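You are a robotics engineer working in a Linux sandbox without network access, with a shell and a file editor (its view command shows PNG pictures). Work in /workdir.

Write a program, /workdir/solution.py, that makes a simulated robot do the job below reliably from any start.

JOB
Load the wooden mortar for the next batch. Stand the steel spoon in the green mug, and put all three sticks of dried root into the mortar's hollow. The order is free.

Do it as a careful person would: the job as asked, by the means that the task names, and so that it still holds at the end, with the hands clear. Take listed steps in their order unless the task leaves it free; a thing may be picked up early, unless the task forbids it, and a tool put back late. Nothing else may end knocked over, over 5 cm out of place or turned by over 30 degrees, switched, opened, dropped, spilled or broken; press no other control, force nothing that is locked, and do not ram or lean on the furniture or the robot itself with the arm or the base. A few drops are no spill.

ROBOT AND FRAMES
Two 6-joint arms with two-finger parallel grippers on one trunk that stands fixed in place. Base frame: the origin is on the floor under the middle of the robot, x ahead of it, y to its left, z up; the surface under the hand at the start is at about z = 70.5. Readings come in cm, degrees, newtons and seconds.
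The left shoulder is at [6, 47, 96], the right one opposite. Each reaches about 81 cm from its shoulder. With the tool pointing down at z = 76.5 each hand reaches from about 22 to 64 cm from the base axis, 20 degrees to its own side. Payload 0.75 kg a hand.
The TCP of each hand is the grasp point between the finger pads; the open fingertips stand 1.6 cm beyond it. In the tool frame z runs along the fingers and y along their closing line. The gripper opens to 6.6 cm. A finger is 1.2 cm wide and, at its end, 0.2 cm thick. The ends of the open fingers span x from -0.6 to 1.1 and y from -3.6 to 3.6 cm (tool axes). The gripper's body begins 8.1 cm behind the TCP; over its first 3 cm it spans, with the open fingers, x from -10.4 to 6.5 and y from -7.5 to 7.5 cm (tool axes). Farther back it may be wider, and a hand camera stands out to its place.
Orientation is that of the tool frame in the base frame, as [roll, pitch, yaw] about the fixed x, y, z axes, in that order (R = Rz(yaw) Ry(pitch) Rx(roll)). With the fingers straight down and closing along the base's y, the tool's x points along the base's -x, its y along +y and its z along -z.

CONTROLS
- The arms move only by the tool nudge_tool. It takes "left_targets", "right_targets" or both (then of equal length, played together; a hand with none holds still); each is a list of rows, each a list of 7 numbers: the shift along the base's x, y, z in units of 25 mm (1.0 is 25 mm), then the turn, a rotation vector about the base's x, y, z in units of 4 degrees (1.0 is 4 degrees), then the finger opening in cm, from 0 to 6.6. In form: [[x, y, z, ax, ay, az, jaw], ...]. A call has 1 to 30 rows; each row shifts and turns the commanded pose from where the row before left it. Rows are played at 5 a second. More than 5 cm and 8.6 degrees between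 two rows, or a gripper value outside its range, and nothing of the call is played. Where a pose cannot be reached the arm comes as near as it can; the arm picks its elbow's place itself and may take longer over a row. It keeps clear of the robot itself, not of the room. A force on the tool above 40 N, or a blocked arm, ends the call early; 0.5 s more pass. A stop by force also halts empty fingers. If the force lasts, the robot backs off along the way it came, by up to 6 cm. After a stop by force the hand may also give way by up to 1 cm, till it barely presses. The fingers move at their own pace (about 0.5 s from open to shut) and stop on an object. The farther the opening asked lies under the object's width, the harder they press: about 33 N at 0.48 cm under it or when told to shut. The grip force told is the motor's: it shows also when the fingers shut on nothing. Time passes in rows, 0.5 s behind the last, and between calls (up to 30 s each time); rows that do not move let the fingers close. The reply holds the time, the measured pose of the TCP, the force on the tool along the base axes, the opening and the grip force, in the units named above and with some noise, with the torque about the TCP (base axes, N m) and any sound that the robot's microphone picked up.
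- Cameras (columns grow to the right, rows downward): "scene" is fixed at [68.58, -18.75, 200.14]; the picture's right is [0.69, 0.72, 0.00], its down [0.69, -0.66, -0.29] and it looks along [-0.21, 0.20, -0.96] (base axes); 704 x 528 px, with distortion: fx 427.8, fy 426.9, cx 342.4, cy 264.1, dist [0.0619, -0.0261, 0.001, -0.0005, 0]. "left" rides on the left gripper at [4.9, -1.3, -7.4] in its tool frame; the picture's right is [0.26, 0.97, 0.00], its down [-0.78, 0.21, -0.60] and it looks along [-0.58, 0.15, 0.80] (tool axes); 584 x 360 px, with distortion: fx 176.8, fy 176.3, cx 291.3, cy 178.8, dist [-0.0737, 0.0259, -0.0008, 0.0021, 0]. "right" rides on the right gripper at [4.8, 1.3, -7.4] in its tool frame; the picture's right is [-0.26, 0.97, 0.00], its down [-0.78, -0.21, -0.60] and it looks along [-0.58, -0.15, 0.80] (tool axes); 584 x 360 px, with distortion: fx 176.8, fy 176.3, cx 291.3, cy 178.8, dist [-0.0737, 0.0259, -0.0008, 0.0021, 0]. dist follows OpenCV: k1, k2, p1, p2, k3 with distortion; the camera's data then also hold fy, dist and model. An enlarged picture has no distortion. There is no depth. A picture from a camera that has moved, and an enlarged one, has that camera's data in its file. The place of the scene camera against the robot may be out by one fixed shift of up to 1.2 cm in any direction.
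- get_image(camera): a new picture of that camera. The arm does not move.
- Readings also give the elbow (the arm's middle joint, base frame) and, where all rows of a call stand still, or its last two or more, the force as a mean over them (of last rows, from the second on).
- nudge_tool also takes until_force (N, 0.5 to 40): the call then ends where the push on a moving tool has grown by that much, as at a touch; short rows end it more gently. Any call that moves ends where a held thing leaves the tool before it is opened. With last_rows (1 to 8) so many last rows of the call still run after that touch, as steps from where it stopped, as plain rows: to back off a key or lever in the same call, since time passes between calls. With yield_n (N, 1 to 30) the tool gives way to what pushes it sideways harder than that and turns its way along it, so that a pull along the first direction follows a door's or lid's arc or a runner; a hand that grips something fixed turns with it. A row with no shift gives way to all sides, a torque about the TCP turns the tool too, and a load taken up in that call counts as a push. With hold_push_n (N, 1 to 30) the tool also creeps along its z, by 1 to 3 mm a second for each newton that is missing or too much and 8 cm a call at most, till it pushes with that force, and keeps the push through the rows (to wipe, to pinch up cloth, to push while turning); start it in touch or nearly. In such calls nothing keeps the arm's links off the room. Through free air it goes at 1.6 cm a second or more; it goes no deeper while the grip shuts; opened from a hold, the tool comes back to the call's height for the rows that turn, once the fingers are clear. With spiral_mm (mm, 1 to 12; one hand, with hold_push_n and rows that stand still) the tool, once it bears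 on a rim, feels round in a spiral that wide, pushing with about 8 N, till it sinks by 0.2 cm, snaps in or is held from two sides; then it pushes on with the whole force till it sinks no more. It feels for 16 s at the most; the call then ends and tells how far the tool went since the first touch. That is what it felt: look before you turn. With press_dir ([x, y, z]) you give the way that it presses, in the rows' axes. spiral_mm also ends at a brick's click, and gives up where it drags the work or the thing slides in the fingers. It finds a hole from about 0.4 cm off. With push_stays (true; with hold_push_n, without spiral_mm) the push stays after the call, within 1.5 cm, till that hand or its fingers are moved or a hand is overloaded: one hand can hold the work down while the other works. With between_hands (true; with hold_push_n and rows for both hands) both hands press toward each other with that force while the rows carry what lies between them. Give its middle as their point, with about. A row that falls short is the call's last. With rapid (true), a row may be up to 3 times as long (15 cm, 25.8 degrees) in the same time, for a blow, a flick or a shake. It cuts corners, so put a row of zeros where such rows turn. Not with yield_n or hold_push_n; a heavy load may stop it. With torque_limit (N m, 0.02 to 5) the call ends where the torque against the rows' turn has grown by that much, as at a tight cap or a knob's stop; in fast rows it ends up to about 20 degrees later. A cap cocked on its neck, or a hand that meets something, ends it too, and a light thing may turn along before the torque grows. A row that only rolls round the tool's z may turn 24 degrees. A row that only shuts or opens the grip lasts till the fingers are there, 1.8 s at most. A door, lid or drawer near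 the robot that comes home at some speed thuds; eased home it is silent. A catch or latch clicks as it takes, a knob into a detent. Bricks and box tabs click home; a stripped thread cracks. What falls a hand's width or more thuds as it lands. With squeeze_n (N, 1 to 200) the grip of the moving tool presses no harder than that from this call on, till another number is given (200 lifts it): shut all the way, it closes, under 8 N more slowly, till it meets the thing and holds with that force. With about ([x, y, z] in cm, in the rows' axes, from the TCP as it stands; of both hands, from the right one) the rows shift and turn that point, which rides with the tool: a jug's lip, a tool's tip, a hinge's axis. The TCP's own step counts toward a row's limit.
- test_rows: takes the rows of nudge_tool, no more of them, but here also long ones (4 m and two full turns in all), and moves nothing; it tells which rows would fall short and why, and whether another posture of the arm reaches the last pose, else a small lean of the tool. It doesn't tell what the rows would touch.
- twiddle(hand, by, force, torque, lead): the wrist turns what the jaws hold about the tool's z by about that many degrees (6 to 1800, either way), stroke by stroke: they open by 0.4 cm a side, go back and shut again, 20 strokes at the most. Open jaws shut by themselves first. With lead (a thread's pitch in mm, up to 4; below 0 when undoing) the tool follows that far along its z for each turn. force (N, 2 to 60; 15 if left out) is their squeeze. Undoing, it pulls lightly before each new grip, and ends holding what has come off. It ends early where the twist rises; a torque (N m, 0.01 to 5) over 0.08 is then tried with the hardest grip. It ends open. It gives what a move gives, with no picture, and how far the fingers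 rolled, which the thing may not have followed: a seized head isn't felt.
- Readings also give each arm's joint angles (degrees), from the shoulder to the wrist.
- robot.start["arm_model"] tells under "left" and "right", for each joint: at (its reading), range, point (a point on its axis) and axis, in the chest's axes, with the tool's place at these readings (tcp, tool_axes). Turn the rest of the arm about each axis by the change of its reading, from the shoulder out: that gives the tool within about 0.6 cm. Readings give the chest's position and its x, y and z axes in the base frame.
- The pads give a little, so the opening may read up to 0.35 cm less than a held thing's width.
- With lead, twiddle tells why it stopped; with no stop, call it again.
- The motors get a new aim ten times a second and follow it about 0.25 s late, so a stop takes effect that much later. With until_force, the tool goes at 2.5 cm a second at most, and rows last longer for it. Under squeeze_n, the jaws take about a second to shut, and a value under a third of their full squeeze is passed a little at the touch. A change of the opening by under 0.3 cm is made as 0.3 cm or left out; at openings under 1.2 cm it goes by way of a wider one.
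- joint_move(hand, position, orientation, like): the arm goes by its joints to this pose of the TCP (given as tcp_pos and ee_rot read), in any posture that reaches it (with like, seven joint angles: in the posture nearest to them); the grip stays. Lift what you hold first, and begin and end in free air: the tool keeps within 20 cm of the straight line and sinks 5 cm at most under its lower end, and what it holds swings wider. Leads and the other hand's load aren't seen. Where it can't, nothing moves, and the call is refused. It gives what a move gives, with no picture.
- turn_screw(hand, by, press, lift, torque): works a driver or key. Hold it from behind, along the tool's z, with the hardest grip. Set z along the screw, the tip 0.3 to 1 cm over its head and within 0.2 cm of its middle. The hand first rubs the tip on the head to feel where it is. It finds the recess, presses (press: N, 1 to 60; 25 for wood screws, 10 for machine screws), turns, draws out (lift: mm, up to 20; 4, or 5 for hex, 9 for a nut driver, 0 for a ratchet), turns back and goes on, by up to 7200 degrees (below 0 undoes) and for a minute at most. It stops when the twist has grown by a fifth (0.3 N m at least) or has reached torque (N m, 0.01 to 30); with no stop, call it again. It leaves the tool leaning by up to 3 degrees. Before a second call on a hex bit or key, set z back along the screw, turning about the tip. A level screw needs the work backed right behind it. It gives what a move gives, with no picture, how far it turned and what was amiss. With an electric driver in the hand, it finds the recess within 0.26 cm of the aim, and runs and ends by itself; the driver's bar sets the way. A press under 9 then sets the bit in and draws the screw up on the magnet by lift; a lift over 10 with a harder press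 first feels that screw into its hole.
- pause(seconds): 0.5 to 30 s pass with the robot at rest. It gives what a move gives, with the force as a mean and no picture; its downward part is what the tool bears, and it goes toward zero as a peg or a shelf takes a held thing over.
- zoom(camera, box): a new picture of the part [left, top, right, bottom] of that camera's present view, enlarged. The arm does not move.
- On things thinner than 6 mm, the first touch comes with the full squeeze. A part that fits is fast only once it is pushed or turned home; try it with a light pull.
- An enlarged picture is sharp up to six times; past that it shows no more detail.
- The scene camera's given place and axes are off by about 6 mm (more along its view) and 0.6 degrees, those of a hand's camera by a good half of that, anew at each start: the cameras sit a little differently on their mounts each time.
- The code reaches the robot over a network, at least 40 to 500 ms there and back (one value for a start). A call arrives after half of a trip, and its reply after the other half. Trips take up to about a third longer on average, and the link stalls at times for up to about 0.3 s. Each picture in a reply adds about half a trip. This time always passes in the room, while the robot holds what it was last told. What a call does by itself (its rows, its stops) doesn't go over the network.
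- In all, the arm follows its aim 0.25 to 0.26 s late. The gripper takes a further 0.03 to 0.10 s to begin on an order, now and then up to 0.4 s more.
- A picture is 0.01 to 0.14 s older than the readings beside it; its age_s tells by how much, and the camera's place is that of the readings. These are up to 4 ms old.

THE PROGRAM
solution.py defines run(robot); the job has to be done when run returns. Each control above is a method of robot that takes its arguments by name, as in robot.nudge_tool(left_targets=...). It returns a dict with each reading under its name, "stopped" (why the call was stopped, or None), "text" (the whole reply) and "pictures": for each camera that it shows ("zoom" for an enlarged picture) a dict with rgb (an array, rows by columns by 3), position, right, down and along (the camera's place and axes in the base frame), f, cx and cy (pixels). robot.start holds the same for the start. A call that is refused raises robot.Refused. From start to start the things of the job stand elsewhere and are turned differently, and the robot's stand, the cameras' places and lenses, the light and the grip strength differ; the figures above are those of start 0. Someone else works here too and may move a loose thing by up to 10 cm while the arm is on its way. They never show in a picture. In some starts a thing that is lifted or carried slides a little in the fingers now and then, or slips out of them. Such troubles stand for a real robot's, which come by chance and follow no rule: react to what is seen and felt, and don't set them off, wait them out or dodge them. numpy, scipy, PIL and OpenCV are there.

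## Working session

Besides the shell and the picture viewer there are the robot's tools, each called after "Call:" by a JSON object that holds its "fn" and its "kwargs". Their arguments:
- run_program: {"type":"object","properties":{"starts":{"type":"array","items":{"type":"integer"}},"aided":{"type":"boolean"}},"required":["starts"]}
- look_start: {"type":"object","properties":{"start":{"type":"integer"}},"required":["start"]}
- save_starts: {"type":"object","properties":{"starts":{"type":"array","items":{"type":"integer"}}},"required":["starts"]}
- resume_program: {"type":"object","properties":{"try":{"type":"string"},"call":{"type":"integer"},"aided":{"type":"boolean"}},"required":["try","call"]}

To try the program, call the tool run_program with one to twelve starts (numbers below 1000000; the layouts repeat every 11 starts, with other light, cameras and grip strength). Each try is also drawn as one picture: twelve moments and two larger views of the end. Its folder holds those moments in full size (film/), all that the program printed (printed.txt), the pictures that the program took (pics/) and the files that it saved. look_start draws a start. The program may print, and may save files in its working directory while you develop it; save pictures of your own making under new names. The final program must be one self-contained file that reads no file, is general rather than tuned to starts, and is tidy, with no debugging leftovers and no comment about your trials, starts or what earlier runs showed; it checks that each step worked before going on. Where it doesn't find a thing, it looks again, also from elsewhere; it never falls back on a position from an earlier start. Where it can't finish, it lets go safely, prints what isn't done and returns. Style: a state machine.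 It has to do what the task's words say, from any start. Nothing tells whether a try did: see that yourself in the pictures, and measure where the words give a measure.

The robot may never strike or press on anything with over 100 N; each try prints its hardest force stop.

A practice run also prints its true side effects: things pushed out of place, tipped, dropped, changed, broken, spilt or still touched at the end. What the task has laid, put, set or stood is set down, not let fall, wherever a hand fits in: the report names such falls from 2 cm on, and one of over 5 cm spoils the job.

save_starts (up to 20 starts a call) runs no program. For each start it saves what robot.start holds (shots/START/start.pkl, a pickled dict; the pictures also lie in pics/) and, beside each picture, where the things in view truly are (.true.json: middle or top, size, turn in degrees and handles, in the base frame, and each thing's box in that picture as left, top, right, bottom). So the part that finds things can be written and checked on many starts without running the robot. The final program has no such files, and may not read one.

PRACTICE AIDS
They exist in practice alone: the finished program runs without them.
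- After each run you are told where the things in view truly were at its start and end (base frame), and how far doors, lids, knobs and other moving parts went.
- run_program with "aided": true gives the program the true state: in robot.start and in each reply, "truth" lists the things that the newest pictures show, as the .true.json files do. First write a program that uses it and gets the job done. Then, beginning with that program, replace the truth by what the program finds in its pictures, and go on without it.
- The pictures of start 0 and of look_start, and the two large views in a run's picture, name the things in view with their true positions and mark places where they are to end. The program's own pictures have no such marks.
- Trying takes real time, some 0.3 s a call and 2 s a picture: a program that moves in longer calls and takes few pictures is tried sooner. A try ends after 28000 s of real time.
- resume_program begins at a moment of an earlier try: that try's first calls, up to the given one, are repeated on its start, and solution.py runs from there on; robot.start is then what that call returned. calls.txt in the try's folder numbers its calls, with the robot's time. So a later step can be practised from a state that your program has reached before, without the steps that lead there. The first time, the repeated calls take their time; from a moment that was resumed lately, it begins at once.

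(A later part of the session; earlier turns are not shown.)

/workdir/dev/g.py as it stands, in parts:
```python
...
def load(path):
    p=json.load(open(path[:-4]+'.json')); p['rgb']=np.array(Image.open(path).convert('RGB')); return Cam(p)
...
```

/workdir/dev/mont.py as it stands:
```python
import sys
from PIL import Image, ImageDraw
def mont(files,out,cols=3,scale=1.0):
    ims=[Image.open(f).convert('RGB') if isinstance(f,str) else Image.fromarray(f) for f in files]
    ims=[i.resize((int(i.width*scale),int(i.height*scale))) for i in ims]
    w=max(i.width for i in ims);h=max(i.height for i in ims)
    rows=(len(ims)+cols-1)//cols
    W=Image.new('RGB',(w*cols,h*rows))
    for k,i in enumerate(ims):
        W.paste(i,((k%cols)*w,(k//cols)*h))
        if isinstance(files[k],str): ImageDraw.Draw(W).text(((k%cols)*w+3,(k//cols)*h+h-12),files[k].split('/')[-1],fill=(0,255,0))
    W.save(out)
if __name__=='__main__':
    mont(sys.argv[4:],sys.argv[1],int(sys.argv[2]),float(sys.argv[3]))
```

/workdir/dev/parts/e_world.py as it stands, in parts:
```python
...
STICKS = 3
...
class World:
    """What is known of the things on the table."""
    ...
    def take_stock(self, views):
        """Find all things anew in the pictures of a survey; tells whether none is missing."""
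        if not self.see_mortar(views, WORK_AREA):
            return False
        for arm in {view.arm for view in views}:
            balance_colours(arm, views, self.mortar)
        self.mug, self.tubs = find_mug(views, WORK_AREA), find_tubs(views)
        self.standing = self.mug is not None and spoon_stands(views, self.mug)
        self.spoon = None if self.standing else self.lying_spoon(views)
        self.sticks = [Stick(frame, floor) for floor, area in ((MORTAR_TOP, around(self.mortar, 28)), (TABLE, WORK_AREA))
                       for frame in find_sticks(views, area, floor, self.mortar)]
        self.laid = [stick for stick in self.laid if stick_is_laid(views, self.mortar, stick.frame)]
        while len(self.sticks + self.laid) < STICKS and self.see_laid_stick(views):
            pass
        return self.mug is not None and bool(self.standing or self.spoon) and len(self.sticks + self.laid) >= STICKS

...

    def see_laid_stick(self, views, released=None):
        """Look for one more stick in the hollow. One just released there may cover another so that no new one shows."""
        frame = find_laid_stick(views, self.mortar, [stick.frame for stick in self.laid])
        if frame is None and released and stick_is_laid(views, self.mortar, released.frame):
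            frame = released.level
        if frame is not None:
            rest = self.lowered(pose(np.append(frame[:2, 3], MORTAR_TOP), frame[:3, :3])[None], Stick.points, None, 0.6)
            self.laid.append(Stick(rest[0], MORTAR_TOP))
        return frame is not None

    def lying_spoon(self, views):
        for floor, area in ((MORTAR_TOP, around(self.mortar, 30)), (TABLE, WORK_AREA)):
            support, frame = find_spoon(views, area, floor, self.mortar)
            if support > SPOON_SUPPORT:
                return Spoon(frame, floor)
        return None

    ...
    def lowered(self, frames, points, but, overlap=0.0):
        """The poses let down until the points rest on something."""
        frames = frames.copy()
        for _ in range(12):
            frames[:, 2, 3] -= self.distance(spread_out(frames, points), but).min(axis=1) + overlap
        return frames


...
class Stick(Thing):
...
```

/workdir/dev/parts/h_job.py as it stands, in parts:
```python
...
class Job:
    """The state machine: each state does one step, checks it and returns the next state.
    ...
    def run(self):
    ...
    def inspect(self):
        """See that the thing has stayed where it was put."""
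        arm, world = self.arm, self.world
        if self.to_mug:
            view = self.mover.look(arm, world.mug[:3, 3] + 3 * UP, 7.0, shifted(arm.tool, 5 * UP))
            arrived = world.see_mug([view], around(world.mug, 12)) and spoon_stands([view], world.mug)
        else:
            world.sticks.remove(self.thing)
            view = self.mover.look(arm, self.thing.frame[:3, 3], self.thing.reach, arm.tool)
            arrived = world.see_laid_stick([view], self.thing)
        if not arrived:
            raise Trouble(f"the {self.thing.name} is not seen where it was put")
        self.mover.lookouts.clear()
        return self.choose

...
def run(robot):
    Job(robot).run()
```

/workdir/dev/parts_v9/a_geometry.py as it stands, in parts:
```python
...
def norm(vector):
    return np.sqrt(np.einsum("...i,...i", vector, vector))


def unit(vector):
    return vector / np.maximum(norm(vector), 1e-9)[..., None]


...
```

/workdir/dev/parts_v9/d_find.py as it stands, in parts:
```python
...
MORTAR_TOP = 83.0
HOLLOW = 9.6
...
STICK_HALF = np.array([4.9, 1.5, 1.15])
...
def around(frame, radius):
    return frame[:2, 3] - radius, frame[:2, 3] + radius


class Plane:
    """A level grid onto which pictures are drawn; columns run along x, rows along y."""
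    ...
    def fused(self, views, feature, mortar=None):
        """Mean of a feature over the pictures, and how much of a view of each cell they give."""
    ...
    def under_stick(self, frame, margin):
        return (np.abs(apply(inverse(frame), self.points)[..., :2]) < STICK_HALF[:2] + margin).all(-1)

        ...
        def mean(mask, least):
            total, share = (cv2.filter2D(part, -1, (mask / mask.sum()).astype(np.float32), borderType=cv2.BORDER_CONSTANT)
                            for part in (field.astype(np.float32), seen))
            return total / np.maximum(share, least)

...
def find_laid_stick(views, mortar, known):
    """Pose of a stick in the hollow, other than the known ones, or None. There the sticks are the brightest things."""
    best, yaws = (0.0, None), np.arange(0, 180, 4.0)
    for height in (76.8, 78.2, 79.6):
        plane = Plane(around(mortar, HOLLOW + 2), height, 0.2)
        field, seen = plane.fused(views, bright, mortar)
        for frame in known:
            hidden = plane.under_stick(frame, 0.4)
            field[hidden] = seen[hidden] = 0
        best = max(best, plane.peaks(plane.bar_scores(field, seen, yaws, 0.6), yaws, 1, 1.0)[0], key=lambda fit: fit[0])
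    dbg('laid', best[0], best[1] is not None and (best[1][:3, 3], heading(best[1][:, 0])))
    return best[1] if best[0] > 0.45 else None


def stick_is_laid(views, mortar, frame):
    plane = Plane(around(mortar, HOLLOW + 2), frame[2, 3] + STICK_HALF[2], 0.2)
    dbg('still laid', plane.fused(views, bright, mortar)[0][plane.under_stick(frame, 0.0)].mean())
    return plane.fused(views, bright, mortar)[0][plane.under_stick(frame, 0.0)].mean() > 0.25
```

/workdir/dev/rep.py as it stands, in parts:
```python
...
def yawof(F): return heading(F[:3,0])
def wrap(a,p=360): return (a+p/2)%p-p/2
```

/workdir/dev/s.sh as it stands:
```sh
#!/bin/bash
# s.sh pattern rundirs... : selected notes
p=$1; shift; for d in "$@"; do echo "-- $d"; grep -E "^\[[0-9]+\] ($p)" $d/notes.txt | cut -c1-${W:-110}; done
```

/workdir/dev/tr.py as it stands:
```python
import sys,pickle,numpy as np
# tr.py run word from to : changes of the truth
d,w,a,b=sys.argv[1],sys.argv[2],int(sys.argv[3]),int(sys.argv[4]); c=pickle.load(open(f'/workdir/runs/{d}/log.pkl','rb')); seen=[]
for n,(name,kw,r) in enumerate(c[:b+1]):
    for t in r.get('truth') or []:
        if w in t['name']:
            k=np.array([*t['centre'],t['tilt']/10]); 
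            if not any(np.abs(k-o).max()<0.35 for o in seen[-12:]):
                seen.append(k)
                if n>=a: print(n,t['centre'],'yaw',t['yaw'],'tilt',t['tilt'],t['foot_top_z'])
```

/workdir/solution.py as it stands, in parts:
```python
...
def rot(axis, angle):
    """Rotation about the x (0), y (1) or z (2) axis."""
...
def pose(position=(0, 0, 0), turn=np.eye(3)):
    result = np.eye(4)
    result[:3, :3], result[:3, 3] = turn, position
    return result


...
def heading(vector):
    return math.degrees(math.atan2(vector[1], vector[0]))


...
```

View /workdir/runs/012_start56/film.png

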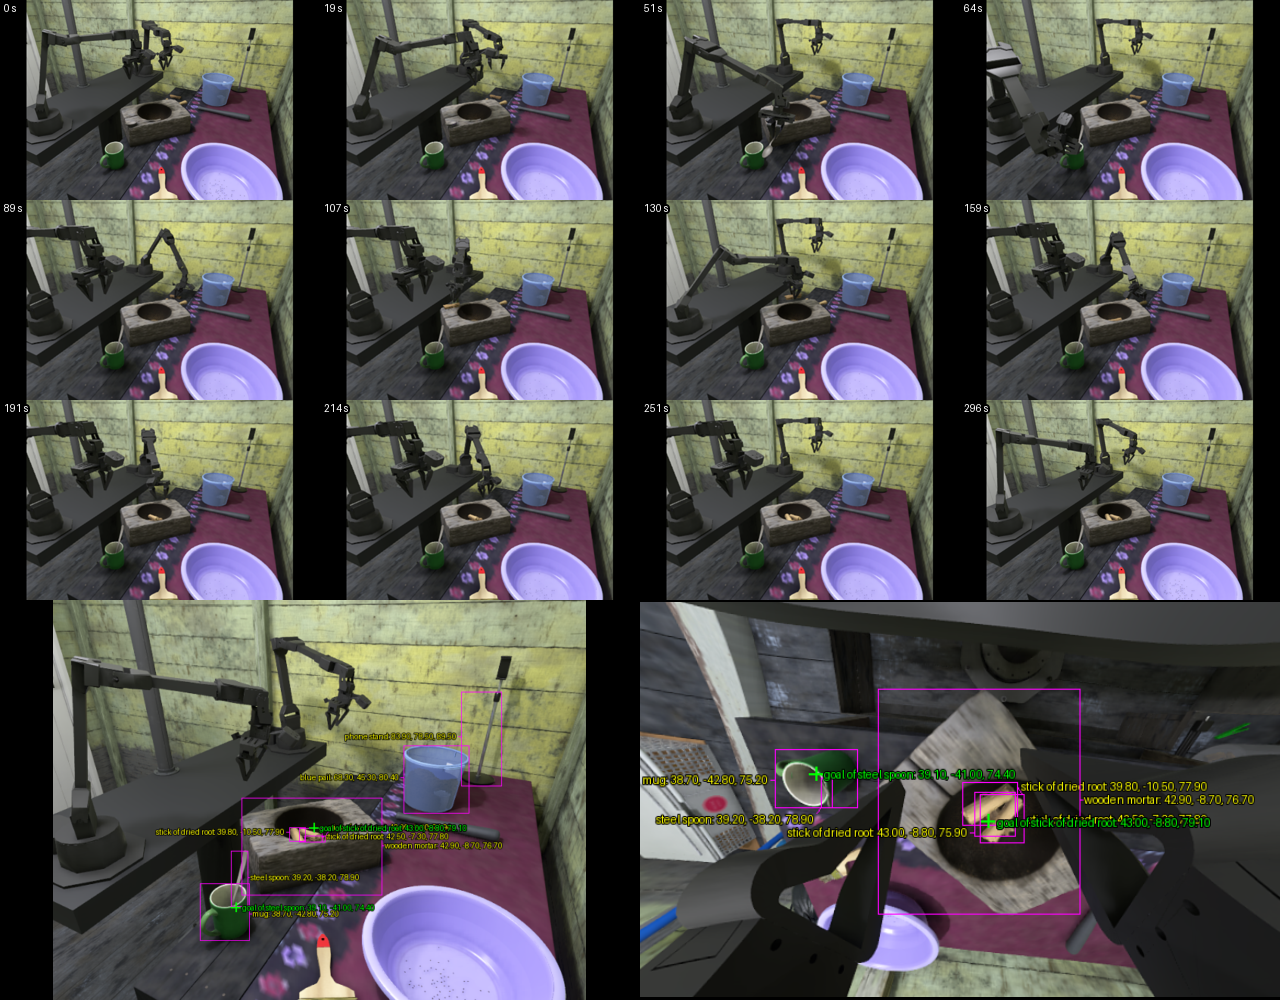

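```bash
cd /workdir; cat > dev/rerun.py <<'E'
# Re-run the program on a log: answers come from the log as long as the calls agree in kind.
exec(open('/workdir/dev/rep.py').read())
class Diverged(Exception): pass
class Fake:
    class Refused(Exception): pass
    def __init__(s,d): s.C=pickle.load(open(d+'/log.pkl','rb')); s.start=s.C[0][2]; s.n=0
    def __getattr__(s,name):
        def call(**kw):
            s.n+=1
            if s.n>=len(s.C) or s.C[s.n][0]!=name or s.C[s.n][1].get('camera')!=kw.get('camera'): raise Diverged(s.n)
            return s.C[s.n][2]
        return call
    def truth(s,word):
        for n in range(s.n,0,-1):
            t=[t for t in s.C[n][2].get('truth') or [] if word in t['name']]
            if t: return t
E
cat > dev/grab.py <<'E'
# store what inspect saw
exec(open('/workdir/dev/rerun.py').read())
def dbg(*a): pass
out=[]
orig=World.see_laid_stick
def spy(self,views,released=None):
    if released:
        v=copy.copy(views[0]); v.edge_maps={}; a=copy.copy(v.arm); a.view=None; a.load=None; v.arm=a
        out.append(dict(run=d,n=L.n,view=v,mortar=self.mortar.copy(),known=[s.frame.copy() for s in self.laid],released=released.frame.copy(),truth=L.truth('root'),tm=L.truth('mortar')))
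    return orig(self,views,released)
World.see_laid_stick=spy
for d in sys.argv[2:]:
    L=Fake(d)
    try: Job(L).run()
    except Diverged as e: print(d,'diverged',e,len(L.C))
pickle.dump(out,open(sys.argv[1],'wb')); print(len(out))
E
(python3 -u dev/grab.py /tmp/insp1.pkl runs/012_start4[5-9] runs/012_start50 runs/011_start4[0-1] > /tmp/g1.txt 2>&1 &  python3 -u dev/grab.py /tmp/insp2.pkl runs/012_start5[1-6] runs/011_start4[34] > /tmp/g2.txt 2>&1; wait); grep -v "^Done" /tmp/g1.txt /tmp/g2.txt | cut -c1-150; dev/s.sh "laid|still" runs/010_start34
```

```text
/tmp/g1.txt:grasp: stopped in row 4 (right hand): the held thing left the tool; the commanded pose is now the measured one
/tmp/g1.txt:approach: the stick of root is no longer where it was
/tmp/g1.txt:grasp: stopped in row 4 (right hand): the held thing left the tool; the commanded pose is now the measured one
/tmp/g1.txt:grasp: stopped in row 4 (left hand): the held thing left the tool; the commanded pose is now the measured one
/tmp/g1.txt:24
/tmp/g2.txt:Not done: only 2 of the sticks are in the hollow
/tmp/g2.txt:grasp: stopped in row 4 (left hand): the held thing left the tool; the commanded pose is now the measured one
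/tmp/g2.txt:24
-- runs/010_start34
[121] laid 0.7990560531616211 (array([42.19, -9.2 , 76.8 ]), 48.00000000000001)
[158] still laid 0.8227862391689862
[158] laid 0.22143112123012543 (array([41.44, -7.02, 79.6 ]), 36.0)
[173] still laid 0.8200623098645099
[173] laid 0.20587772130966187 (array([41.49, -7.07, 79.6 ]), 36.0)
[192] laid 0.7685738801956177 (array([42.47, -9.58, 76.8 ]), 144.0)
[215] still laid 0.731693154126436
[215] still laid 0.7519997607794183
[215] laid 0.23470357060432434 (array([42.86, -6.42, 76.8 ]), 148.0)
[230] still laid 0.7351286480056144
[230] still laid 0.7567834350043494
[230] laid 0.19805246591567993 (array([42.31, -6.86, 76.8 ]), 136.0)
```

```bash
cd /workdir; cat > dev/l1.py <<'E'
exec(open('/workdir/dev/rep.py').read())
def dbg(*a): pass
D=pickle.load(open('/tmp/insp1.pkl','rb'))+pickle.load(open('/tmp/insp2.pkl','rb'))
def true_new(e):
    m=np.array(e['tm'][0]['centre'][:2]); off=np.append(e['mortar'][:2,3]-m,0)
    T=[t for t in e['truth'] if norm(np.array(t['centre'][:2])-m)<9]
    for t in T: t['p']=np.array(t['centre'])+off
    return min(T,key=lambda t:norm(t['p']-e['released'][:3,3])+0.05*abs(wrap(t['yaw']-yawof(e['released']),180))),T
if __name__=='__main__':
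  for e in D:
    t,T=true_new(e); f=find_laid_stick([e['view']],e['mortar'],e['known']); r=e['released']; v=e['view']
    print(e['run'][5:],e['n'],len(e['known']),'rel-true',(r[:3,3]-t['p']).round(1),round(wrap(yawof(r)-t['yaw'],180)),'tilt',t['tilt'],'| fit-true',None if f is None else ((f[:3,3]-t['p']).round(1),round(wrap(yawof(f)-t['yaw'],180))),'steep %.2f'%unit(v.eye-t['p'])[2])
E
python3 dev/l1.py
```

```text
012_start45 83 0 rel-true [0.3 0.3 0.2] 0 tilt 6 | fit-true (array([0.1, 0.2, 0.8]), 0) steep 0.97
012_start45 108 1 rel-true [ 0.1 -0.1  0. ] 1 tilt 9 | fit-true (array([ 0.2, -0.7, -1.4]), -3) steep 0.94
012_start45 128 2 rel-true [-0.1  0.2  0.9] 3 tilt 4 | fit-true (array([ 0.9, -0.5, -1.3]), -5) steep 0.93
012_start46 65 0 rel-true [ 0.1 -0.4  0.3] 2 tilt 5 | fit-true (array([-0.2, -0.3,  0.7]), -2) steep 0.98
012_start46 85 1 rel-true [0.1 0.7 0.6] 0 tilt 30 | fit-true (array([-0.3, -0.2,  0.1]), 4) steep 0.98
012_start46 105 2 rel-true [0.1 0.3 0.3] 2 tilt 10 | fit-true (array([-1.6,  0.4, -1. ]), -2) steep 1.00
012_start47 81 0 rel-true [-0.2  0.2 -0.1] -1 tilt 2 | fit-true (array([-0.3,  0.1,  0.7]), -1) steep 0.97
012_start47 104 1 rel-true [0.4 0.2 0.2] -4 tilt 19 | fit-true (array([ 0. , -0.6, -1.1]), 0) steep 0.98
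012_start47 122 2 rel-true [-0.4  0.4  0.8] 1 tilt 6 | fit-true (array([-0.3, -0.2,  1.7]), 1) steep 0.91
012_start48 70 0 rel-true [-0.2 -0.1  0.2] -1 tilt 2 | fit-true (array([-0.4, -0.3,  0.7]), -1) steep 0.86
012_start48 89 1 rel-true [-1.2 -0.8  1.4] 3 tilt 107 | fit-true (array([-0.4, -0.9,  0.2]), 3) steep 0.85
012_start48 161 2 rel-true [0.  0.  0.2] -2 tilt 2 | fit-true (array([ 0.3,  0.4, -0.5]), 2) steep 0.98
012_start49 106 0 rel-true [0.3 0.2 0.1] 1 tilt 5 | fit-true (array([0.3, 0.1, 0.7]), 1) steep 0.97
012_start49 143 1 rel-true [-0.1  0.8  0.9] -1 tilt 58 | fit-true (array([-0. ,  0.1, -0.3]), 3) steep 0.98
012_start49 181 2 rel-true [-0.1  0.7  0.9] 10 tilt 11 | fit-true (array([ 0.1, -0.1,  0.2]), -6) steep 0.98
012_start50 117 0 rel-true [0.2 0.2 0.1] 0 tilt 1 | fit-true (array([0.4, 0.2, 0.7]), 0) steep 0.99
012_start50 155 1 rel-true [ 1.  -0.4  0.4] -1 tilt 27 | fit-true None steep 0.93
012_start50 192 2 rel-true [-0.1  0.1  1.2] -11 tilt 21 | fit-true (array([-0.3,  0.1, -0.9]), 1) steep 0.97
011_start40 79 0 rel-true [0.4 0.3 0. ] -2 tilt 1 | fit-true (array([0.2, 0.2, 0.7]), -2) steep 0.98
011_start40 99 1 rel-true [ 0.1 -0.1 -0. ] -1 tilt 13 | fit-true (array([ 0. , -0.6, -1.2]), -1) steep 0.98
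011_start40 138 2 rel-true [-0.1  0.5  2.1] 2 tilt 13 | fit-true (array([-0.1,  0.5, -0.8]), 2) steep 0.98
011_start41 81 0 rel-true [0.3 0.1 0.1] -2 tilt 1 | fit-true (array([ 0.3, -0. ,  0.7]), 2) steep 0.97
011_start41 123 1 rel-true [ 1.1 -0.8  1.4] 0 tilt 73 | fit-true (array([ 0.8, -0. ,  0.1]), 0) steep 0.97
011_start41 197 2 rel-true [ 0.2 -0.9  0.6] -1 tilt 38 | fit-true (array([-0.3, -0.3,  0. ]), -5) steep 0.98
012_start51 87 0 rel-true [0.1 0.3 0.1] 0 tilt 2 | fit-true (array([0.3, 0.3, 0.8]), 0) steep 0.97
012_start51 109 1 rel-true [-0.   0.1  0.1] 1 tilt 19 | fit-true (array([ 0.1, -0.8, -1.1]), 1) steep 0.98
012_start51 130 2 rel-true [-0.1  0.   1.5] 12 tilt 13 | fit-true (array([ 0.1, -0.3,  0.4]), 0) steep 0.87
012_start52 85 0 rel-true [0.5 0.3 0.1] -3 tilt 2 | fit-true (array([0.3, 0.1, 0.7]), 1) steep 0.97
012_start52 123 1 rel-true [ 1.  -0.6  0.8] -5 tilt 58 | fit-true (array([ 0.5, -0. , -0.4]), -1) steep 0.97
012_start52 160 2 rel-true [ 0.2 -0.8  0.5] 0 tilt 38 | fit-true (array([-0.4, -0.3,  0. ]), -4) steep 0.98
012_start53 81 0 rel-true [0.3 0.4 0.3] 0 tilt 6 | fit-true (array([0.3, 0.3, 0.7]), 0) steep 0.97
012_start53 100 1 rel-true [0.9 0.1 0.6] 4 tilt 21 | fit-true (array([ 0.4, -0.3, -1. ]), 4) steep 0.98
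012_start53 118 2 rel-true [ 0.1 -0.2  1.9] 44 tilt 18 | fit-true (array([-0.3, -0. , -0.4]), -8) steep 0.84
012_start54 62 0 rel-true [0.2 0.1 0.2] 1 tilt 7 | fit-true (array([ 0.1, -0.2,  0.7]), 1) steep 0.96
012_start54 80 1 rel-true [0.8 0.3 0.4] -5 tilt 30 | fit-true None steep 0.94
012_start54 99 2 rel-true [ 0.3 -0.7  1.7] -20 tilt 87 | fit-true (array([ 0.1, -0. , -0.2]), -8) steep 0.94
012_start55 87 0 rel-true [0.3 0.3 0.3] 1 tilt 7 | fit-true (array([0.3, 0.3, 0.7]), 1) steep 0.97
012_start55 106 1 rel-true [ 0.  -0.3  0.1] 1 tilt 4 | fit-true (array([ 0.3, -1.2, -1.2]), 1) steep 0.93
012_start55 127 2 rel-true [0.1 0.3 1.1] -2 tilt 15 | fit-true (array([ 0.5, -1.9, -1.8]), 2) steep 0.86
012_start56 80 0 rel-true [0.3 0.2 0.2] 1 tilt 7 | fit-true (array([0.1, 0.2, 0.8]), 1) steep 0.98
012_start56 99 1 rel-true [ 0.4 -0.2  1.4] -1 tilt 19 | fit-true (array([ 0.1, -0.7, -1.2]), 3) steep 0.96
012_start56 127 2 rel-true [-0.4  0.5  1. ] 11 tilt 3 | fit-true (array([ 5.6, -0.9, -1.1]), -89) steep 0.85
011_start43 62 0 rel-true [0.2 0.1 0.4] -1 tilt 5 | fit-true (array([ 0.2, -0.3,  0.7]), -1) steep 0.97
011_start43 80 1 rel-true [0.8 0.4 0.3] -2 tilt 27 | fit-true (array([ 1. , -2.4, -1.1]), 14) steep 0.86
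011_start43 99 2 rel-true [1.  0.6 0.9] 6 tilt 16 | fit-true (array([-0.2, -0.7, -1.2]), 6) steep 0.99
011_start44 63 0 rel-true [-0.2  0.2  1.3] 2 tilt 11 | fit-true (array([ 0.1, -0.7,  0.4]), 2) steep 0.93
011_start44 117 1 rel-true [-0.5 -1.2  1.4] 8 tilt 41 | fit-true (array([-0.5, -0.5, -0.4]), 0) steep 0.82
011_start44 136 2 rel-true [-0.   1.2  1.5] 12 tilt 37 | fit-true (array([ 0.3, -0.4, -0.2]), 4) steep 0.91
```

```bash
cd /workdir; cat > dev/sl3.py <<'E'
import sys,pickle,numpy as np
for d in sys.argv[1:]:
    C=pickle.load(open(d+'/log.pkl','rb'))
    for n,(name,kw,r) in enumerate(C):
        if r.get('stopped') and 'left the tool' in r['stopped']:
            a='left' if 'left hand' in r['stopped'] else 'right'
            print(d[5:],n,r['stopped'][:18],[l for l in r['text'].split('\n') if 'sound' in l or 'thud' in l])
            for k in (n-1,n,n+1):
                q=C[k][2]
                if a+'_tcp_pos' in q:
                    p=np.array(C[n-1][2][a+'_tcp_pos']); T=sorted([t for t in q.get('truth') or [] if 'root' in t['name'] or 'spoon' in t['name']],key=lambda t:np.linalg.norm(np.array(t['centre'])-p))
                    print('    ',q['t'],q[a+'_tcp_pos'],q[a+'_grip_width'],q[a+'_finger_force'],T and (T[0]['centre'],T[0]['yaw'],T[0]['tilt']))
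E
python3 dev/sl3.py runs/009_start38 runs/010_start34 runs/011_start4[14] runs/012_start48 runs/012_start50
```

```text
009_start38 52 stopped in row 6 ( []
     89.8 [46.13, 26.34, 75.98] 3.0 32.9 ([46.3, 27.4, 75.2], 70.0, 1)
     93.1 [46.45, 26.13, 85.71] 0.0 25.5 ([45.9, 28.5, 71.6], 35.0, 0)
     94.2 [46.46, 26.12, 85.72] 0.0 25.2 ([45.9, 28.5, 71.6], 35.0, 0)
009_start38 111 stopped in row 1 ( []
     190.5 [26.99, -20.06, 88.76] 3.07 0.3 ([27.1, -21.1, 88.1], -101.0, 1)
     191.5 [27.01, -20.04, 88.81] 0.0 24.3 ([26.4, -20.9, 84.1], -99.0, 0)
     192.6 [27.0, -20.05, 88.8] 0.0 24.5 ([26.4, -20.9, 84.1], -99.0, 0)
010_start34 54 stopped in row 7 ( []
     103.7 [40.08, 37.06, 76.57] 2.95 27.0 ([39.3, 37.0, 75.4], -179.0, 0)
     107.4 [36.4, 28.98, 81.89] 0.0 21.5 ([32.2, 29.8, 71.5], -123.0, 165)
     108.7 [36.4, 28.98, 81.89] 0.0 21.2 ([32.2, 29.8, 71.5], -123.0, 165)
010_start34 132 stopped in row 20  ['heard: thud']
     275.1 [39.56, 23.91, 76.73] 2.83 27.1 ([38.3, 24.8, 75.3], 136.0, 1)
     280.5 [36.75, 13.99, 84.33] 0.0 21.2 ([47.3, 28.2, 71.7], 61.0, 0)
     281.9 [36.75, 13.99, 84.33] 0.0 21.1 ([47.3, 28.2, 71.7], 61.0, 0)
011_start41 132 stopped in row 4 ( []
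     301.5 [38.06, 20.61, 72.1] 2.69 21.0 ([37.4, 19.0, 71.7], 68.0, 3)
     303.6 [37.98, 20.8, 75.72] 0.0 16.3 ([37.4, 19.2, 71.6], 65.0, 0)
     305.0 [37.98, 20.8, 75.72] 0.0 16.3 ([37.4, 19.2, 71.6], 65.0, 0)
011_start44 71 stopped in row 4 ( []
     123.5 [41.61, 17.33, 72.36] 3.02 26.6 ([42.1, 18.9, 71.7], -91.0, 0)
     125.4 [41.41, 17.37, 76.02] 0.0 20.6 ([42.0, 18.9, 71.7], -87.0, 0)
     126.5 [41.41, 17.37, 76.03] 0.0 20.1 ([42.0, 18.9, 71.7], -87.0, 0)
012_start48 115 stopped in row 4 ( []
     219.9 [30.2, 1.94, 85.01] 2.93 22.8 ([30.3, 1.0, 84.2], -82.0, 1)
     221.8 [30.3, 1.97, 87.35] 0.0 17.9 ([30.4, 1.0, 84.2], -83.0, 0)
     223.0 [30.3, 1.97, 87.36] 0.0 18.2 ([30.4, 1.0, 84.2], -83.0, 0)
012_start50 71 stopped in row 4 ( []
     148.7 [34.39, -0.0, 84.85] 2.9 27.8 ([34.4, 1.0, 84.2], 92.0, 0)
     151.0 [34.56, 0.17, 88.54] 0.0 20.7 ([34.6, 0.4, 84.1], 93.0, 0)
     152.2 [34.56, 0.17, 88.54] 0.0 20.7 ([34.6, 0.4, 84.1], 93.0, 0)
```

```bash
cd /workdir; python3 - <<'E'
p='dev/parts/e_world.py'; s=open(p).read()
old=s[s.index('        self.laid = [stick for stick in self.laid if stick_is_laid'):s.index('        return self.mug is not None and bool(')]
new='''        rest = max(0, STICKS - len(self.sticks))
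        self.laid = [stick for stick in self.laid if stick_is_laid(views, self.mortar, stick.frame)][:rest]
        while len(self.laid) < rest:
            frame = find_laid_stick(views, self.mortar, [stick.frame for stick in self.laid])
            if frame is None:
                break
            self.laid.append(self.stick_in_hollow(frame))
'''
s=s.replace(old,new)
old=s[s.index('    def see_laid_stick'):s.index('    def lying_spoon')]
new='''    def stick_in_hollow(self, frame):
        """A stick at that place in the hollow, as low as what is there lets it lie."""
        above = pose(np.append(frame[:2, 3], MORTAR_TOP), rot(2, heading(frame[:, 0])))
        rest = self.lowered(above[None], Stick.points, None, 0.6)[0]
        return Stick(rest, rest[2, 3] - STICK_HALF[2])

'''
s=s.replace(old,new); open(p,'w').write(s)
p='dev/parts/h_job.py'; s=open(p).read()
s=s.replace('''            arrived = world.see_laid_stick([view], self.thing)
''','''            arrived = stick_is_laid([view], world.mortar, self.thing.frame)
            world.laid += [world.stick_in_hollow(self.thing.frame)] * bool(arrived)
''')
open(p,'w').write(s)
p='dev/parts/d_find.py'; s=open(p).read()
s=s.replace("best[0] > 0.45 else None\n\n\ndef stick_is_laid","best[0] > 0.35 else None\n\n\ndef stick_is_laid")
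open(p,'w').write(s)
E
cat > dev/l2.py <<'E'
exec(open('/workdir/dev/l1.py').read().replace("if __name__=='__main__'","if 0"))
o=[];neg=[]
for e in D:
    def m(fr):
        plane = Plane(around(e['mortar'], HOLLOW + 2), fr[2, 3] + STICK_HALF[2], 0.2)
        return plane.fused([e['view']], bright, e['mortar'])[0][plane.under_stick(fr, 0.0)].mean()
    o.append(m(e['released']))
print(np.sort(o))
E
python3 dev/l2.py
cat > dev/sabotage.py <<'E'


# dev only: open the fingers at a random row of a carry, to practise the recovery
SAB=dict(spoon=SPOON_P, stick=STICK_P, most=MOST_P)
class _Sab:
    def __init__(s,link):
        s.link=link; s.start=link.start; s.Refused=link.Refused; s.last=link.start; s.n=0; s.calls={'left':0,'right':0}
        s.rng=np.random.default_rng(int(abs(sum(link.start['left_tcp_pos'])*1000+link.start['right_tcp_pos'][2]*100))+SEED_P)
    def __getattr__(s,name):
        f=getattr(s.link,name)
        if name!='nudge_tool': return f
        def call(**kw):
            for a in('left','right'):
                rows=kw.get(a+'_targets'); w=s.last[a+'_grip_width']
                if not rows: continue
                if rows[0][6]==0 and 0.08<w<3.4 and s.last[a+'_finger_force']>8:
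                    s.calls[a]+=1
                    if s.calls[a]>1 and s.n<SAB['most']:
                        hit=np.flatnonzero(s.rng.random(len(rows))<SAB['spoon' if w<1.5 else 'stick'])
                        if len(hit):
                            k=hit[0]; s.n+=1
                            rows=[list(r) for r in rows[:k+3]]
                            for r in rows[k:]: r[6]=min(6.6,w+2.5)
                            r=f(**{a+'_targets':rows}); dbg('SABOTAGE',a,w,np.array(r[a+'_tcp_pos']))
                            r=dict(f(**{a+'_targets':[[0.0]*7]*2})); r['stopped']='dropped on purpose'; s.last=r
                            return r
                else: s.calls[a]=0
            s.last=f(**kw); return s.last
        return call
_run2=run
def run(link): _run2(_Sab(link))
E
cat > dev/bsab.sh <<'E'
#!/bin/bash
# bsab.sh spoonP stickP most seed
cd /workdir; (cat dev/parts/*.py dev/logger.py; sed "s/SPOON_P/$1/;s/STICK_P/$2/;s/MOST_P/$3/;s/SEED_P/$4/" dev/sabotage.py) > solution.py; python3 -m py_compile solution.py && wc -l solution.py
E
chmod +x dev/bsab.sh; dev/bsab.sh 0.035 0.0 1 0
```

```text
[0.25 0.47 0.47 0.48 0.49 0.51 0.53 0.54 0.54 0.55 0.55 0.57 0.58 0.58 0.59 0.61 0.63 0.65 0.65 0.65 0.65 0.65 0.65 0.66 0.66 0.66 0.66 0.67 0.69 0.69 0.72 0.72 0.72 0.73 0.74 0.74 0.75 0.76 0.77 0.77 0.78 0.78 0.79
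 0.79 0.79 0.79 0.79 0.8 ]
1582 solution.py
```

Call:
{"fn": "run_program", "kwargs": {"starts": [57,58,59,60,61,62,63,64], "aided": true}}

```text
start 57: the program ran to its end; ended at 230 s after 146 calls; force stops 0; side effects: none; picture: runs/013_start57/film.png
truly, at the start (base frame, cm): steel spoon middle [33.5, -1.2, 83.8], turned 179.0 degrees; mug middle [41.6, -32.3, 75.2], turned 52.0 degrees; phone stand middle [78.2, 72.7, 89.5], turned -19.0 degrees; stick of dried root middle [32.5, 36.8, 71.6], turned 175.0 degrees; wooden mortar middle [43.1, 8.1, 76.7], turned 179.0 degrees; stick of dried root middle [35.8, 25.3, 71.7], turned -168.0 degrees; stick of dried root middle [44.0, 47.2, 71.6], turned 86.0 degrees
truly, at the end (base frame, cm): steel spoon middle [40.0, -31.0, 78.8], turned -75.0 degrees; mug middle [41.6, -32.3, 75.2], turned 52.0 degrees; phone stand middle [78.2, 72.7, 89.5], turned -19.0 degrees; stick of dried root middle [44.4, 9.9, 76.6], turned 143.0 degrees; wooden mortar middle [43.1, 8.1, 76.7], turned 179.0 degrees; stick of dried root middle [41.2, 5.2, 78.0], turned 168.0 degrees; stick of dried root middle [42.6, 7.2, 76.0], turned -42.0 degrees; blue pail middle [63.3, 45.3, 80.4], turned -90.0 degrees; white dosing cup middle [68.2, 41.4, 74.1], turned -90.0 degrees
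truly, parts that move: bristles of the flat brush turns from -45 (shut) to 45 (open) degrees: 1.3 at the start, 1.3 to 1.3 on the way, 1.3 at the end
lower: dropped on purpose
Done.

start 58: the program ran to its end; ended at 454 s after 240 calls; force stops 0; side effects: none; picture: runs/013_start58/film.png
truly, at the start (base frame, cm): steel spoon middle [51.1, 5.6, 83.8], turned 16.0 degrees; mug middle [41.3, -31.9, 75.2], turned -87.0 degrees; phone stand middle [94.8, 66.8, 89.5], turned 39.0 degrees; stick of dried root middle [44.1, 26.3, 71.6], turned -70.0 degrees; wooden mortar middle [44.4, -6.0, 76.7], turned 16.0 degrees; stick of dried root middle [50.8, 19.5, 71.7], turned 85.0 degrees; stick of dried root middle [44.7, 40.5, 71.6], turned -96.0 degrees
truly, at the end (base frame, cm): steel spoon middle [42.6, -27.8, 78.7], turned -119.0 degrees; mug middle [41.3, -31.9, 75.2], turned -86.0 degrees; phone stand middle [94.8, 66.8, 89.5], turned 39.0 degrees; stick of dried root middle [46.4, -4.1, 76.8], turned -34.0 degrees; wooden mortar middle [44.4, -6.0, 76.7], turned 16.0 degrees; stick of dried root middle [44.3, -8.8, 78.0], turned 134.0 degrees; stick of dried root middle [43.8, -6.0, 76.0], turned 149.0 degrees; blue pail middle [73.3, 40.3, 80.4], turned -90.0 degrees
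truly, parts that move: bristles of the flat brush turns from -45 (shut) to 45 (open) degrees: 1.3 at the start, 1.3 to 1.3 on the way, 1.3 at the end; right leg of the small tripod turns from 0 (shut) to 40 (open) degrees: -0 at the start, -0 to -0 on the way, -0 at the end
lower: dropped on purpose
approach: the stick of root is no longer where it was
approach: the stick of root is no longer where it was
approach: the stick of root is no longer where it was
Done.

start 59: the program ran to its end; ended at 299 s after 166 calls; force stops 0; side effects: none; picture: runs/013_start59/film.png
truly, at the start (base frame, cm): steel spoon middle [51.3, -16.4, 83.8], turned -80.0 degrees; mug middle [46.6, -43.5, 75.2], turned 62.0 degrees; phone stand middle [81.0, 73.0, 89.5], turned -10.0 degrees; stick of dried root middle [38.8, 26.5, 71.6], turned 29.0 degrees; wooden mortar middle [40.4, -8.6, 76.7], turned -80.0 degrees; stick of dried root middle [47.1, 24.0, 71.7], turned -90.0 degrees; stick of dried root middle [43.3, 42.1, 71.6], turned 104.0 degrees
truly, at the end (base frame, cm): steel spoon middle [55.9, -33.9, 71.4], turned -68.0 degrees; mug middle [46.6, -43.5, 75.2], turned 62.0 degrees; phone stand middle [81.0, 73.0, 89.5], turned -10.0 degrees; stick of dried root middle [42.6, -8.3, 77.6], turned -54.0 degrees; wooden mortar middle [40.4, -8.6, 76.7], turned -80.0 degrees; stick of dried root middle [37.7, -10.0, 77.5], turned -57.0 degrees; stick of dried root middle [39.7, -8.4, 76.0], turned 113.0 degrees; blue pail middle [68.3, 45.3, 80.4], turned -90.0 degrees
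truly, parts that move: bristles of the flat brush turns from -45 (shut) to 45 (open) degrees: 1.3 at the start, 1.3 to 1.3 on the way, 1.3 at the end; upper pole of the phone stand slides from 0 (shut) to 200 (open) mm: -0 at the start, -0 to -0 on the way, -0 at the end; tilting head of the phone stand turns from -40 (shut) to 60 (open) degrees: 0 at the start, 0 to 0 on the way, 0 at the end
carry: dropped on purpose
Not done: the spoon does not stand in the mug

start 60: the program ran to its end; ended at 597 s after 316 calls; force stops 1, the hardest at 40 N; side effects: green mug tipped; green mug was pushed out of place; picture: runs/013_start60/film.png
truly, at the start (base frame, cm): steel spoon middle [49.8, -13.6, 83.8], turned -8.0 degrees; mug middle [44.9, -51.3, 75.2], turned -141.0 degrees; phone stand middle [83.3, 66.4, 89.5], turned -21.0 degrees; stick of dried root middle [39.1, 14.6, 71.6], turned -53.0 degrees; wooden mortar middle [39.0, -21.4, 76.7], turned -9.0 degrees; stick of dried root middle [50.3, 14.1, 71.7], turned 89.0 degrees; stick of dried root middle [46.5, 27.3, 71.6], turned 70.0 degrees
truly, at the end (base frame, cm): steel spoon middle [50.9, -40.0, 71.4], turned -179.0 degrees; mug middle [37.7, -49.4, 73.6], turned -99.0 degrees; phone stand middle [83.3, 66.4, 89.5], turned -21.0 degrees; stick of dried root middle [40.0, -24.2, 76.9], turned 39.0 degrees; wooden mortar middle [39.0, -21.4, 76.7], turned -9.0 degrees; stick of dried root middle [37.0, -19.3, 76.3], turned 35.0 degrees; stick of dried root middle [38.9, -21.5, 76.0], turned -143.0 degrees; blue pail middle [68.3, 35.3, 80.4], turned -90.0 degrees
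truly, parts that move: bristles of the flat brush turns from -45 (shut) to 45 (open) degrees: 1.3 at the start, 1.3 to 1.3 on the way, 1.3 at the end; upper pole of the phone stand slides from 0 (shut) to 200 (open) mm: -0 at the start, -0 to -0 on the way, -0 at the end; tilting head of the phone stand turns from -40 (shut) to 60 (open) degrees: 0 at the start, 0 to 0 on the way, 0 at the end; sprung jaw of the phone stand slides from 0 (shut) to 25 (open) mm: -0 at the start, -0 to -0 on the way, -0 at the end
lower: dropped on purpose
grasp: something is in the way of the right hand
lower: the mug is not around the spoon
lower: something is in the way of the right hand
carry: the mug is no longer where it was
put_back: stopped in row 23 (right hand): the held thing left the tool; the commanded pose is now the measured one
Not done: the spoon does not stand in the mug

start 61: the program ran to its end; ended at 404 s after 180 calls; force stops 0; side effects: none; picture: runs/013_start61/film.png
truly, at the start (base frame, cm): steel spoon middle [53.7, -18.8, 83.8], turned -85.0 degrees; mug middle [45.0, -37.6, 75.2], turned 7.0 degrees; phone stand middle [95.2, 63.9, 89.5], turned 139.0 degrees; stick of dried root middle [36.6, 14.0, 71.6], turned -10.0 degrees; wooden mortar middle [43.6, -10.1, 76.7], turned -85.0 degrees; stick of dried root middle [47.0, 14.0, 71.7], turned -90.0 degrees; stick of dried root middle [35.7, 33.7, 71.6], turned 78.0 degrees
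truly, at the end (base frame, cm): steel spoon middle [42.2, -35.2, 78.8], turned -59.0 degrees; mug middle [45.0, -37.6, 75.2], turned 7.0 degrees; phone stand middle [95.2, 63.9, 89.5], turned 139.0 degrees; stick of dried root middle [45.1, -11.6, 76.6], turned -133.0 degrees; wooden mortar middle [43.6, -10.1, 76.7], turned -85.0 degrees; stick of dried root middle [42.5, -7.6, 77.2], turned -137.0 degrees; stick of dried root middle [43.3, -10.0, 75.9], turned 46.0 degrees; blue pail middle [68.3, 35.3, 80.4], turned -90.0 degrees; white dosing cup middle [73.2, 31.4, 74.1], turned -90.0 degrees
truly, parts that move: bristles of the flat brush turns from -45 (shut) to 45 (open) degrees: 1.3 at the start, 1.3 to 1.3 on the way, 1.3 at the end; right leg of the small tripod turns from 0 (shut) to 40 (open) degrees: -0 at the start, -0 to -0 on the way, -0 at the end
Done.

start 62: the program ran to its end; ended at 269 s after 161 calls; force stops 0; side effects: none; picture: runs/013_start62/film.png
truly, at the start (base frame, cm): steel spoon middle [38.9, -20.9, 83.8], turned -159.0 degrees; mug middle [46.2, -43.8, 75.2], turned -22.0 degrees; phone stand middle [88.8, 55.1, 89.5], turned -83.0 degrees; stick of dried root middle [35.0, 21.5, 71.6], turned 136.0 degrees; wooden mortar middle [44.5, -8.8, 76.7], turned -159.0 degrees; stick of dried root middle [47.9, 21.4, 71.7], turned 122.0 degrees; stick of dried root middle [40.2, 37.7, 71.6], turned 102.0 degrees
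truly, at the end (base frame, cm): steel spoon middle [45.6, -40.6, 78.8], turned -103.0 degrees; mug middle [46.2, -43.8, 75.2], turned -22.0 degrees; phone stand middle [88.8, 55.1, 89.5], turned -83.0 degrees; stick of dried root middle [44.1, -7.7, 77.9], turned -70.0 degrees; wooden mortar middle [44.5, -8.8, 76.7], turned -159.0 degrees; stick of dried root middle [41.0, -8.7, 78.0], turned 112.0 degrees; stick of dried root middle [44.5, -9.0, 75.9], turned 51.0 degrees; blue pail middle [68.3, 40.3, 80.4], turned -90.0 degrees; white dosing cup middle [73.2, 36.4, 74.1], turned -90.0 degrees
truly, parts that move: bristles of the flat brush turns from -45 (shut) to 45 (open) degrees: 1.3 at the start, 1.3 to 1.3 on the way, 1.3 at the end
lower: dropped on purpose
Done.

start 63: the program ran to its end; ended at 507 s after 265 calls; force stops 0; side effects: none; picture: runs/013_start63/film.png
truly, at the start (base frame, cm): steel spoon middle [51.1, -3.5, 83.8], turned -5.0 degrees; mug middle [45.0, -38.4, 75.2], turned 84.0 degrees; phone stand middle [81.8, 81.5, 89.5], turned -80.0 degrees; stick of dried root middle [37.1, 19.2, 71.6], turned 69.0 degrees; wooden mortar middle [40.9, -12.1, 76.7], turned -5.0 degrees; stick of dried root middle [46.5, 25.8, 71.7], turned -140.0 degrees; stick of dried root middle [43.0, 40.9, 71.6], turned -105.0 degrees
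truly, at the end (base frame, cm): steel spoon middle [50.7, -11.0, 82.7], turned -43.0 degrees; mug middle [45.0, -38.4, 75.2], turned 84.0 degrees; phone stand middle [81.8, 81.5, 89.5], turned -80.0 degrees; stick of dried root middle [42.0, -13.7, 77.6], turned 67.0 degrees; wooden mortar middle [40.9, -12.1, 76.7], turned -5.0 degrees; stick of dried root middle [38.7, -10.8, 76.7], turned 56.0 degrees; stick of dried root middle [40.9, -12.2, 75.9], turned 50.0 degrees; blue pail middle [68.3, 45.3, 80.4], turned -90.0 degrees; white dosing cup middle [73.2, 41.4, 74.1], turned -90.0 degrees
truly, parts that move: bristles of the flat brush turns from -45 (shut) to 45 (open) degrees: 1.3 at the start, 1.3 to 1.3 on the way, 1.3 at the end
carry: dropped on purpose
grasp: the fingers have missed the spoon
grasp: the fingers have missed the spoon
Not done: the spoon does not stand in the mug

start 64: the program ran to its end; ended at 245 s after 143 calls; force stops 0; side effects: none; picture: runs/013_start64/film.png
truly, at the start (base frame, cm): steel spoon middle [34.6, -19.0, 83.8], turned -173.0 degrees; mug middle [37.6, -43.2, 75.2], turned -93.0 degrees; phone stand middle [76.9, 64.0, 89.5], turned 70.0 degrees; stick of dried root middle [39.1, 27.8, 71.6], turned 36.0 degrees; wooden mortar middle [43.0, -8.6, 76.7], turned -173.0 degrees; stick of dried root middle [47.1, 19.0, 71.7], turned -90.0 degrees; stick of dried root middle [48.9, 34.9, 71.6], turned -86.0 degrees
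truly, at the end (base frame, cm): steel spoon middle [38.0, -38.7, 78.8], turned -93.0 degrees; mug middle [37.6, -43.2, 75.2], turned -93.0 degrees; phone stand middle [76.9, 64.0, 89.5], turned 70.0 degrees; stick of dried root middle [42.8, -8.1, 78.0], turned 106.0 degrees; wooden mortar middle [43.0, -8.6, 76.7], turned -173.0 degrees; stick of dried root middle [39.9, -8.7, 77.9], turned -76.0 degrees; stick of dried root middle [43.0, -8.6, 75.9], turned -128.0 degrees; blue pail middle [68.3, 40.3, 80.4], turned -90.0 degrees; white dosing cup middle [73.2, 36.4, 74.1], turned -90.0 degrees
truly, parts that move: bristles of the flat brush turns from -45 (shut) to 45 (open) degrees: 1.3 at the start, 1.3 to 1.3 on the way, 1.3 at the end
Done.
```

```bash
cd /workdir; W=120 dev/s.sh "TROUBLE|SAB|plan spoon|spoon|leaning|rim" runs/013_start59 runs/013_start60 runs/013_start63; for s in 57 58 59 60 62 63; do echo $s; grep SAB runs/013_start$s/notes.txt; python3 dev/tr.py 013_start$s spoon 28 60 | tail -2; done
```

```text
-- runs/013_start59
[21] leaning [ 0.09 -0.06 -0.03 -0.02]
[21] spoon 83.0 [0.66 0.56 0.39 0.35]
[21] plan spoon [ 51.11 -16.15  84.09] right False 1.0927623336446808 [ 0.17 -0.   -0.98]
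[30] SABOTAGE right 0.76 [ 55.34 -39.42  88.72]
[31] TROUBLE dropped on purpose
[54] leaning [ 0.07 -0.02 -0.01  0.24]
[54] spoon 83.0 [0.4  0.37 0.38 0.33]
[54] spoon 70.5 [0.39 0.32 0.47 0.44]
[69] leaning [0.09 0.13 0.03 0.05]
[69] spoon 83.0 [0.4  0.37 0.37 0.35]
[69] spoon 70.5 [0.42 0.33 0.48 0.46]
[150] leaning [ 0.07 -0.05 -0.03 -0.05]
[150] spoon 83.0 [0.39 0.35 0.37 0.33]
[150] spoon 70.5 [0.4  0.32 0.46 0.44]
[165] leaning [0.07 0.01 0.03 0.08]
[165] spoon 83.0 [0.4  0.37 0.32 0.32]
[165] spoon 70.5 [0.42 0.33 0.48 0.46]
-- runs/013_start60
[21] leaning [0.09 0.1  0.29 0.11]
[21] spoon 83.0 [0.71 0.58 0.31 0.3 ]
[21] plan spoon [ 49.62 -13.87  84.07] right False 0.8189278206540209 [ 0.44 -0.   -0.9 ]
[32] SABOTAGE right 0.14 [ 53.39 -49.04  91.04]
[33] TROUBLE dropped on purpose
[56] leaning [0.21 0.21 0.13 0.13]
[56] spoon 83.0 [0.41 0.4  0.32 0.32]
[56] spoon 70.5 [0.54 0.45 0.52 0.5 ]
[56] plan spoon [ 57.8  -50.13  71.39] right False 2.024292368529155 [ 0.56  0.   -0.83]
[63] TROUBLE something is in the way of the right hand
[89] leaning [0.21 0.22 0.12 0.22]
[89] spoon 83.0 [0.4  0.39 0.35 0.28]
[89] spoon 70.5 [0.53 0.43 0.52 0.49]
[89] plan spoon [ 57.76 -50.06  71.49] right False 2.6896066451052096 [ 0.56  0.   -0.83]
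[105] rim 0.0 [ 0. -0. -0.]
[105] TROUBLE the mug is not around the spoon
[112] TROUBLE something is in the way of the right hand
[116] TROUBLE the mug is no longer where it was
[119] TROUBLE stopped in row 23 (right hand): the held thing left the tool; the commanded pose is now the measured one
[142] spoon 83.0 [0.4  0.38 0.31 0.31]
[142] spoon 70.5 [0.56 0.52 0.37 0.33]
[157] spoon 83.0 [0.33 0.35 0.36 0.33]
[157] spoon 70.5 [0.6  0.56 0.52 0.5 ]
[300] spoon 83.0 [0.4  0.41 0.29 0.3 ]
[300] spoon 70.5 [0.57 0.53 0.36 0.34]
[315] spoon 83.0 [0.32 0.35 0.26 0.25]
[315] spoon 70.5 [0.61 0.57 0.52 0.5 ]
-- runs/013_start63
[21] leaning [0.25 0.14 0.21 0.06]
[21] spoon 83.0 [0.71 0.59 0.25 0.25]
[21] plan spoon [51.54 -3.91 84.  ] right False 0.8370257231276892 [ 0.44 -0.   -0.9 ]
[31] SABOTAGE right 0.76 [ 50.61 -16.51  89.83]
[32] TROUBLE dropped on purpose
[55] leaning [0.03 0.04 0.05 0.14]
[55] spoon 83.0 [0.61 0.53 0.48 0.46]
[55] plan spoon [ 52.09 -11.3   83.34] right False 0.8251683566390651 [ 0.31 -0.   -0.95]
[63] TROUBLE the fingers have missed the spoon
[90] leaning [0.02 0.19 0.13 0.06]
[90] spoon 83.0 [0.56 0.53 0.47 0.48]
[90] plan spoon [ 52.07 -11.38  83.33] right False 1.2328463273218822 [ 0.56 -0.   -0.83]
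[98] TROUBLE the fingers have missed the spoon
[125] leaning [0.06 0.07 0.19 0.05]
[125] spoon 83.0 [0.5  0.5  0.48 0.45]
[125] spoon 70.5 [0.42 0.42 0.51 0.48]
[264] leaning [0.09 0.04 0.16 0.04]
[264] spoon 83.0 [0.49 0.5  0.47 0.47]
[264] spoon 70.5 [0.43 0.42 0.51 0.49]
57
[36] SABOTAGE right 0.76 [ 41.63 -32.69  83.33]
36 [40.4, -32.5, 82.2] yaw -76.0 tilt 72 [72.8, 91.5]
37 [40.0, -31.0, 78.8] yaw -75.0 tilt 55 [70.4, 87.1]
58
[33] SABOTAGE right 0.76 [ 43.3  -29.04  95.11]
32 [52.1, -31.3, 88.9] yaw -92.0 tilt 29 [83.9, 93.8]
34 [42.6, -27.8, 78.7] yaw -119.0 tilt 55 [70.4, 87.0]
59
[30] SABOTAGE right 0.76 [ 55.34 -39.42  88.72]
30 [51.5, -16.0, 88.0] yaw -79.0 tilt 17 [86.5, 89.5]
31 [55.9, -33.9, 71.4] yaw -68.0 tilt 14 [70.0, 72.8]
60
[32] SABOTAGE right 0.14 [ 53.39 -49.04  91.04]
31 [55.9, -50.8, 86.7] yaw -84.0 tilt 94 [84.1, 89.3]
33 [57.9, -49.6, 71.4] yaw -85.0 tilt 14 [70.0, 72.8]
62
[34] SABOTAGE right 0.74 [ 45.54 -42.02  84.51]
34 [45.5, -41.7, 86.4] yaw -104.0 tilt 73 [77.0, 95.7]
35 [45.6, -40.6, 78.8] yaw -103.0 tilt 55 [70.4, 87.2]
63
[31] SABOTAGE right 0.76 [ 50.61 -16.51  89.83]
31 [51.1, -3.5, 86.2] yaw -3.0 tilt 17 [84.6, 87.7]
32 [51.5, -10.8, 83.0] yaw -18.0 tilt 12 [80.4, 85.6]
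```

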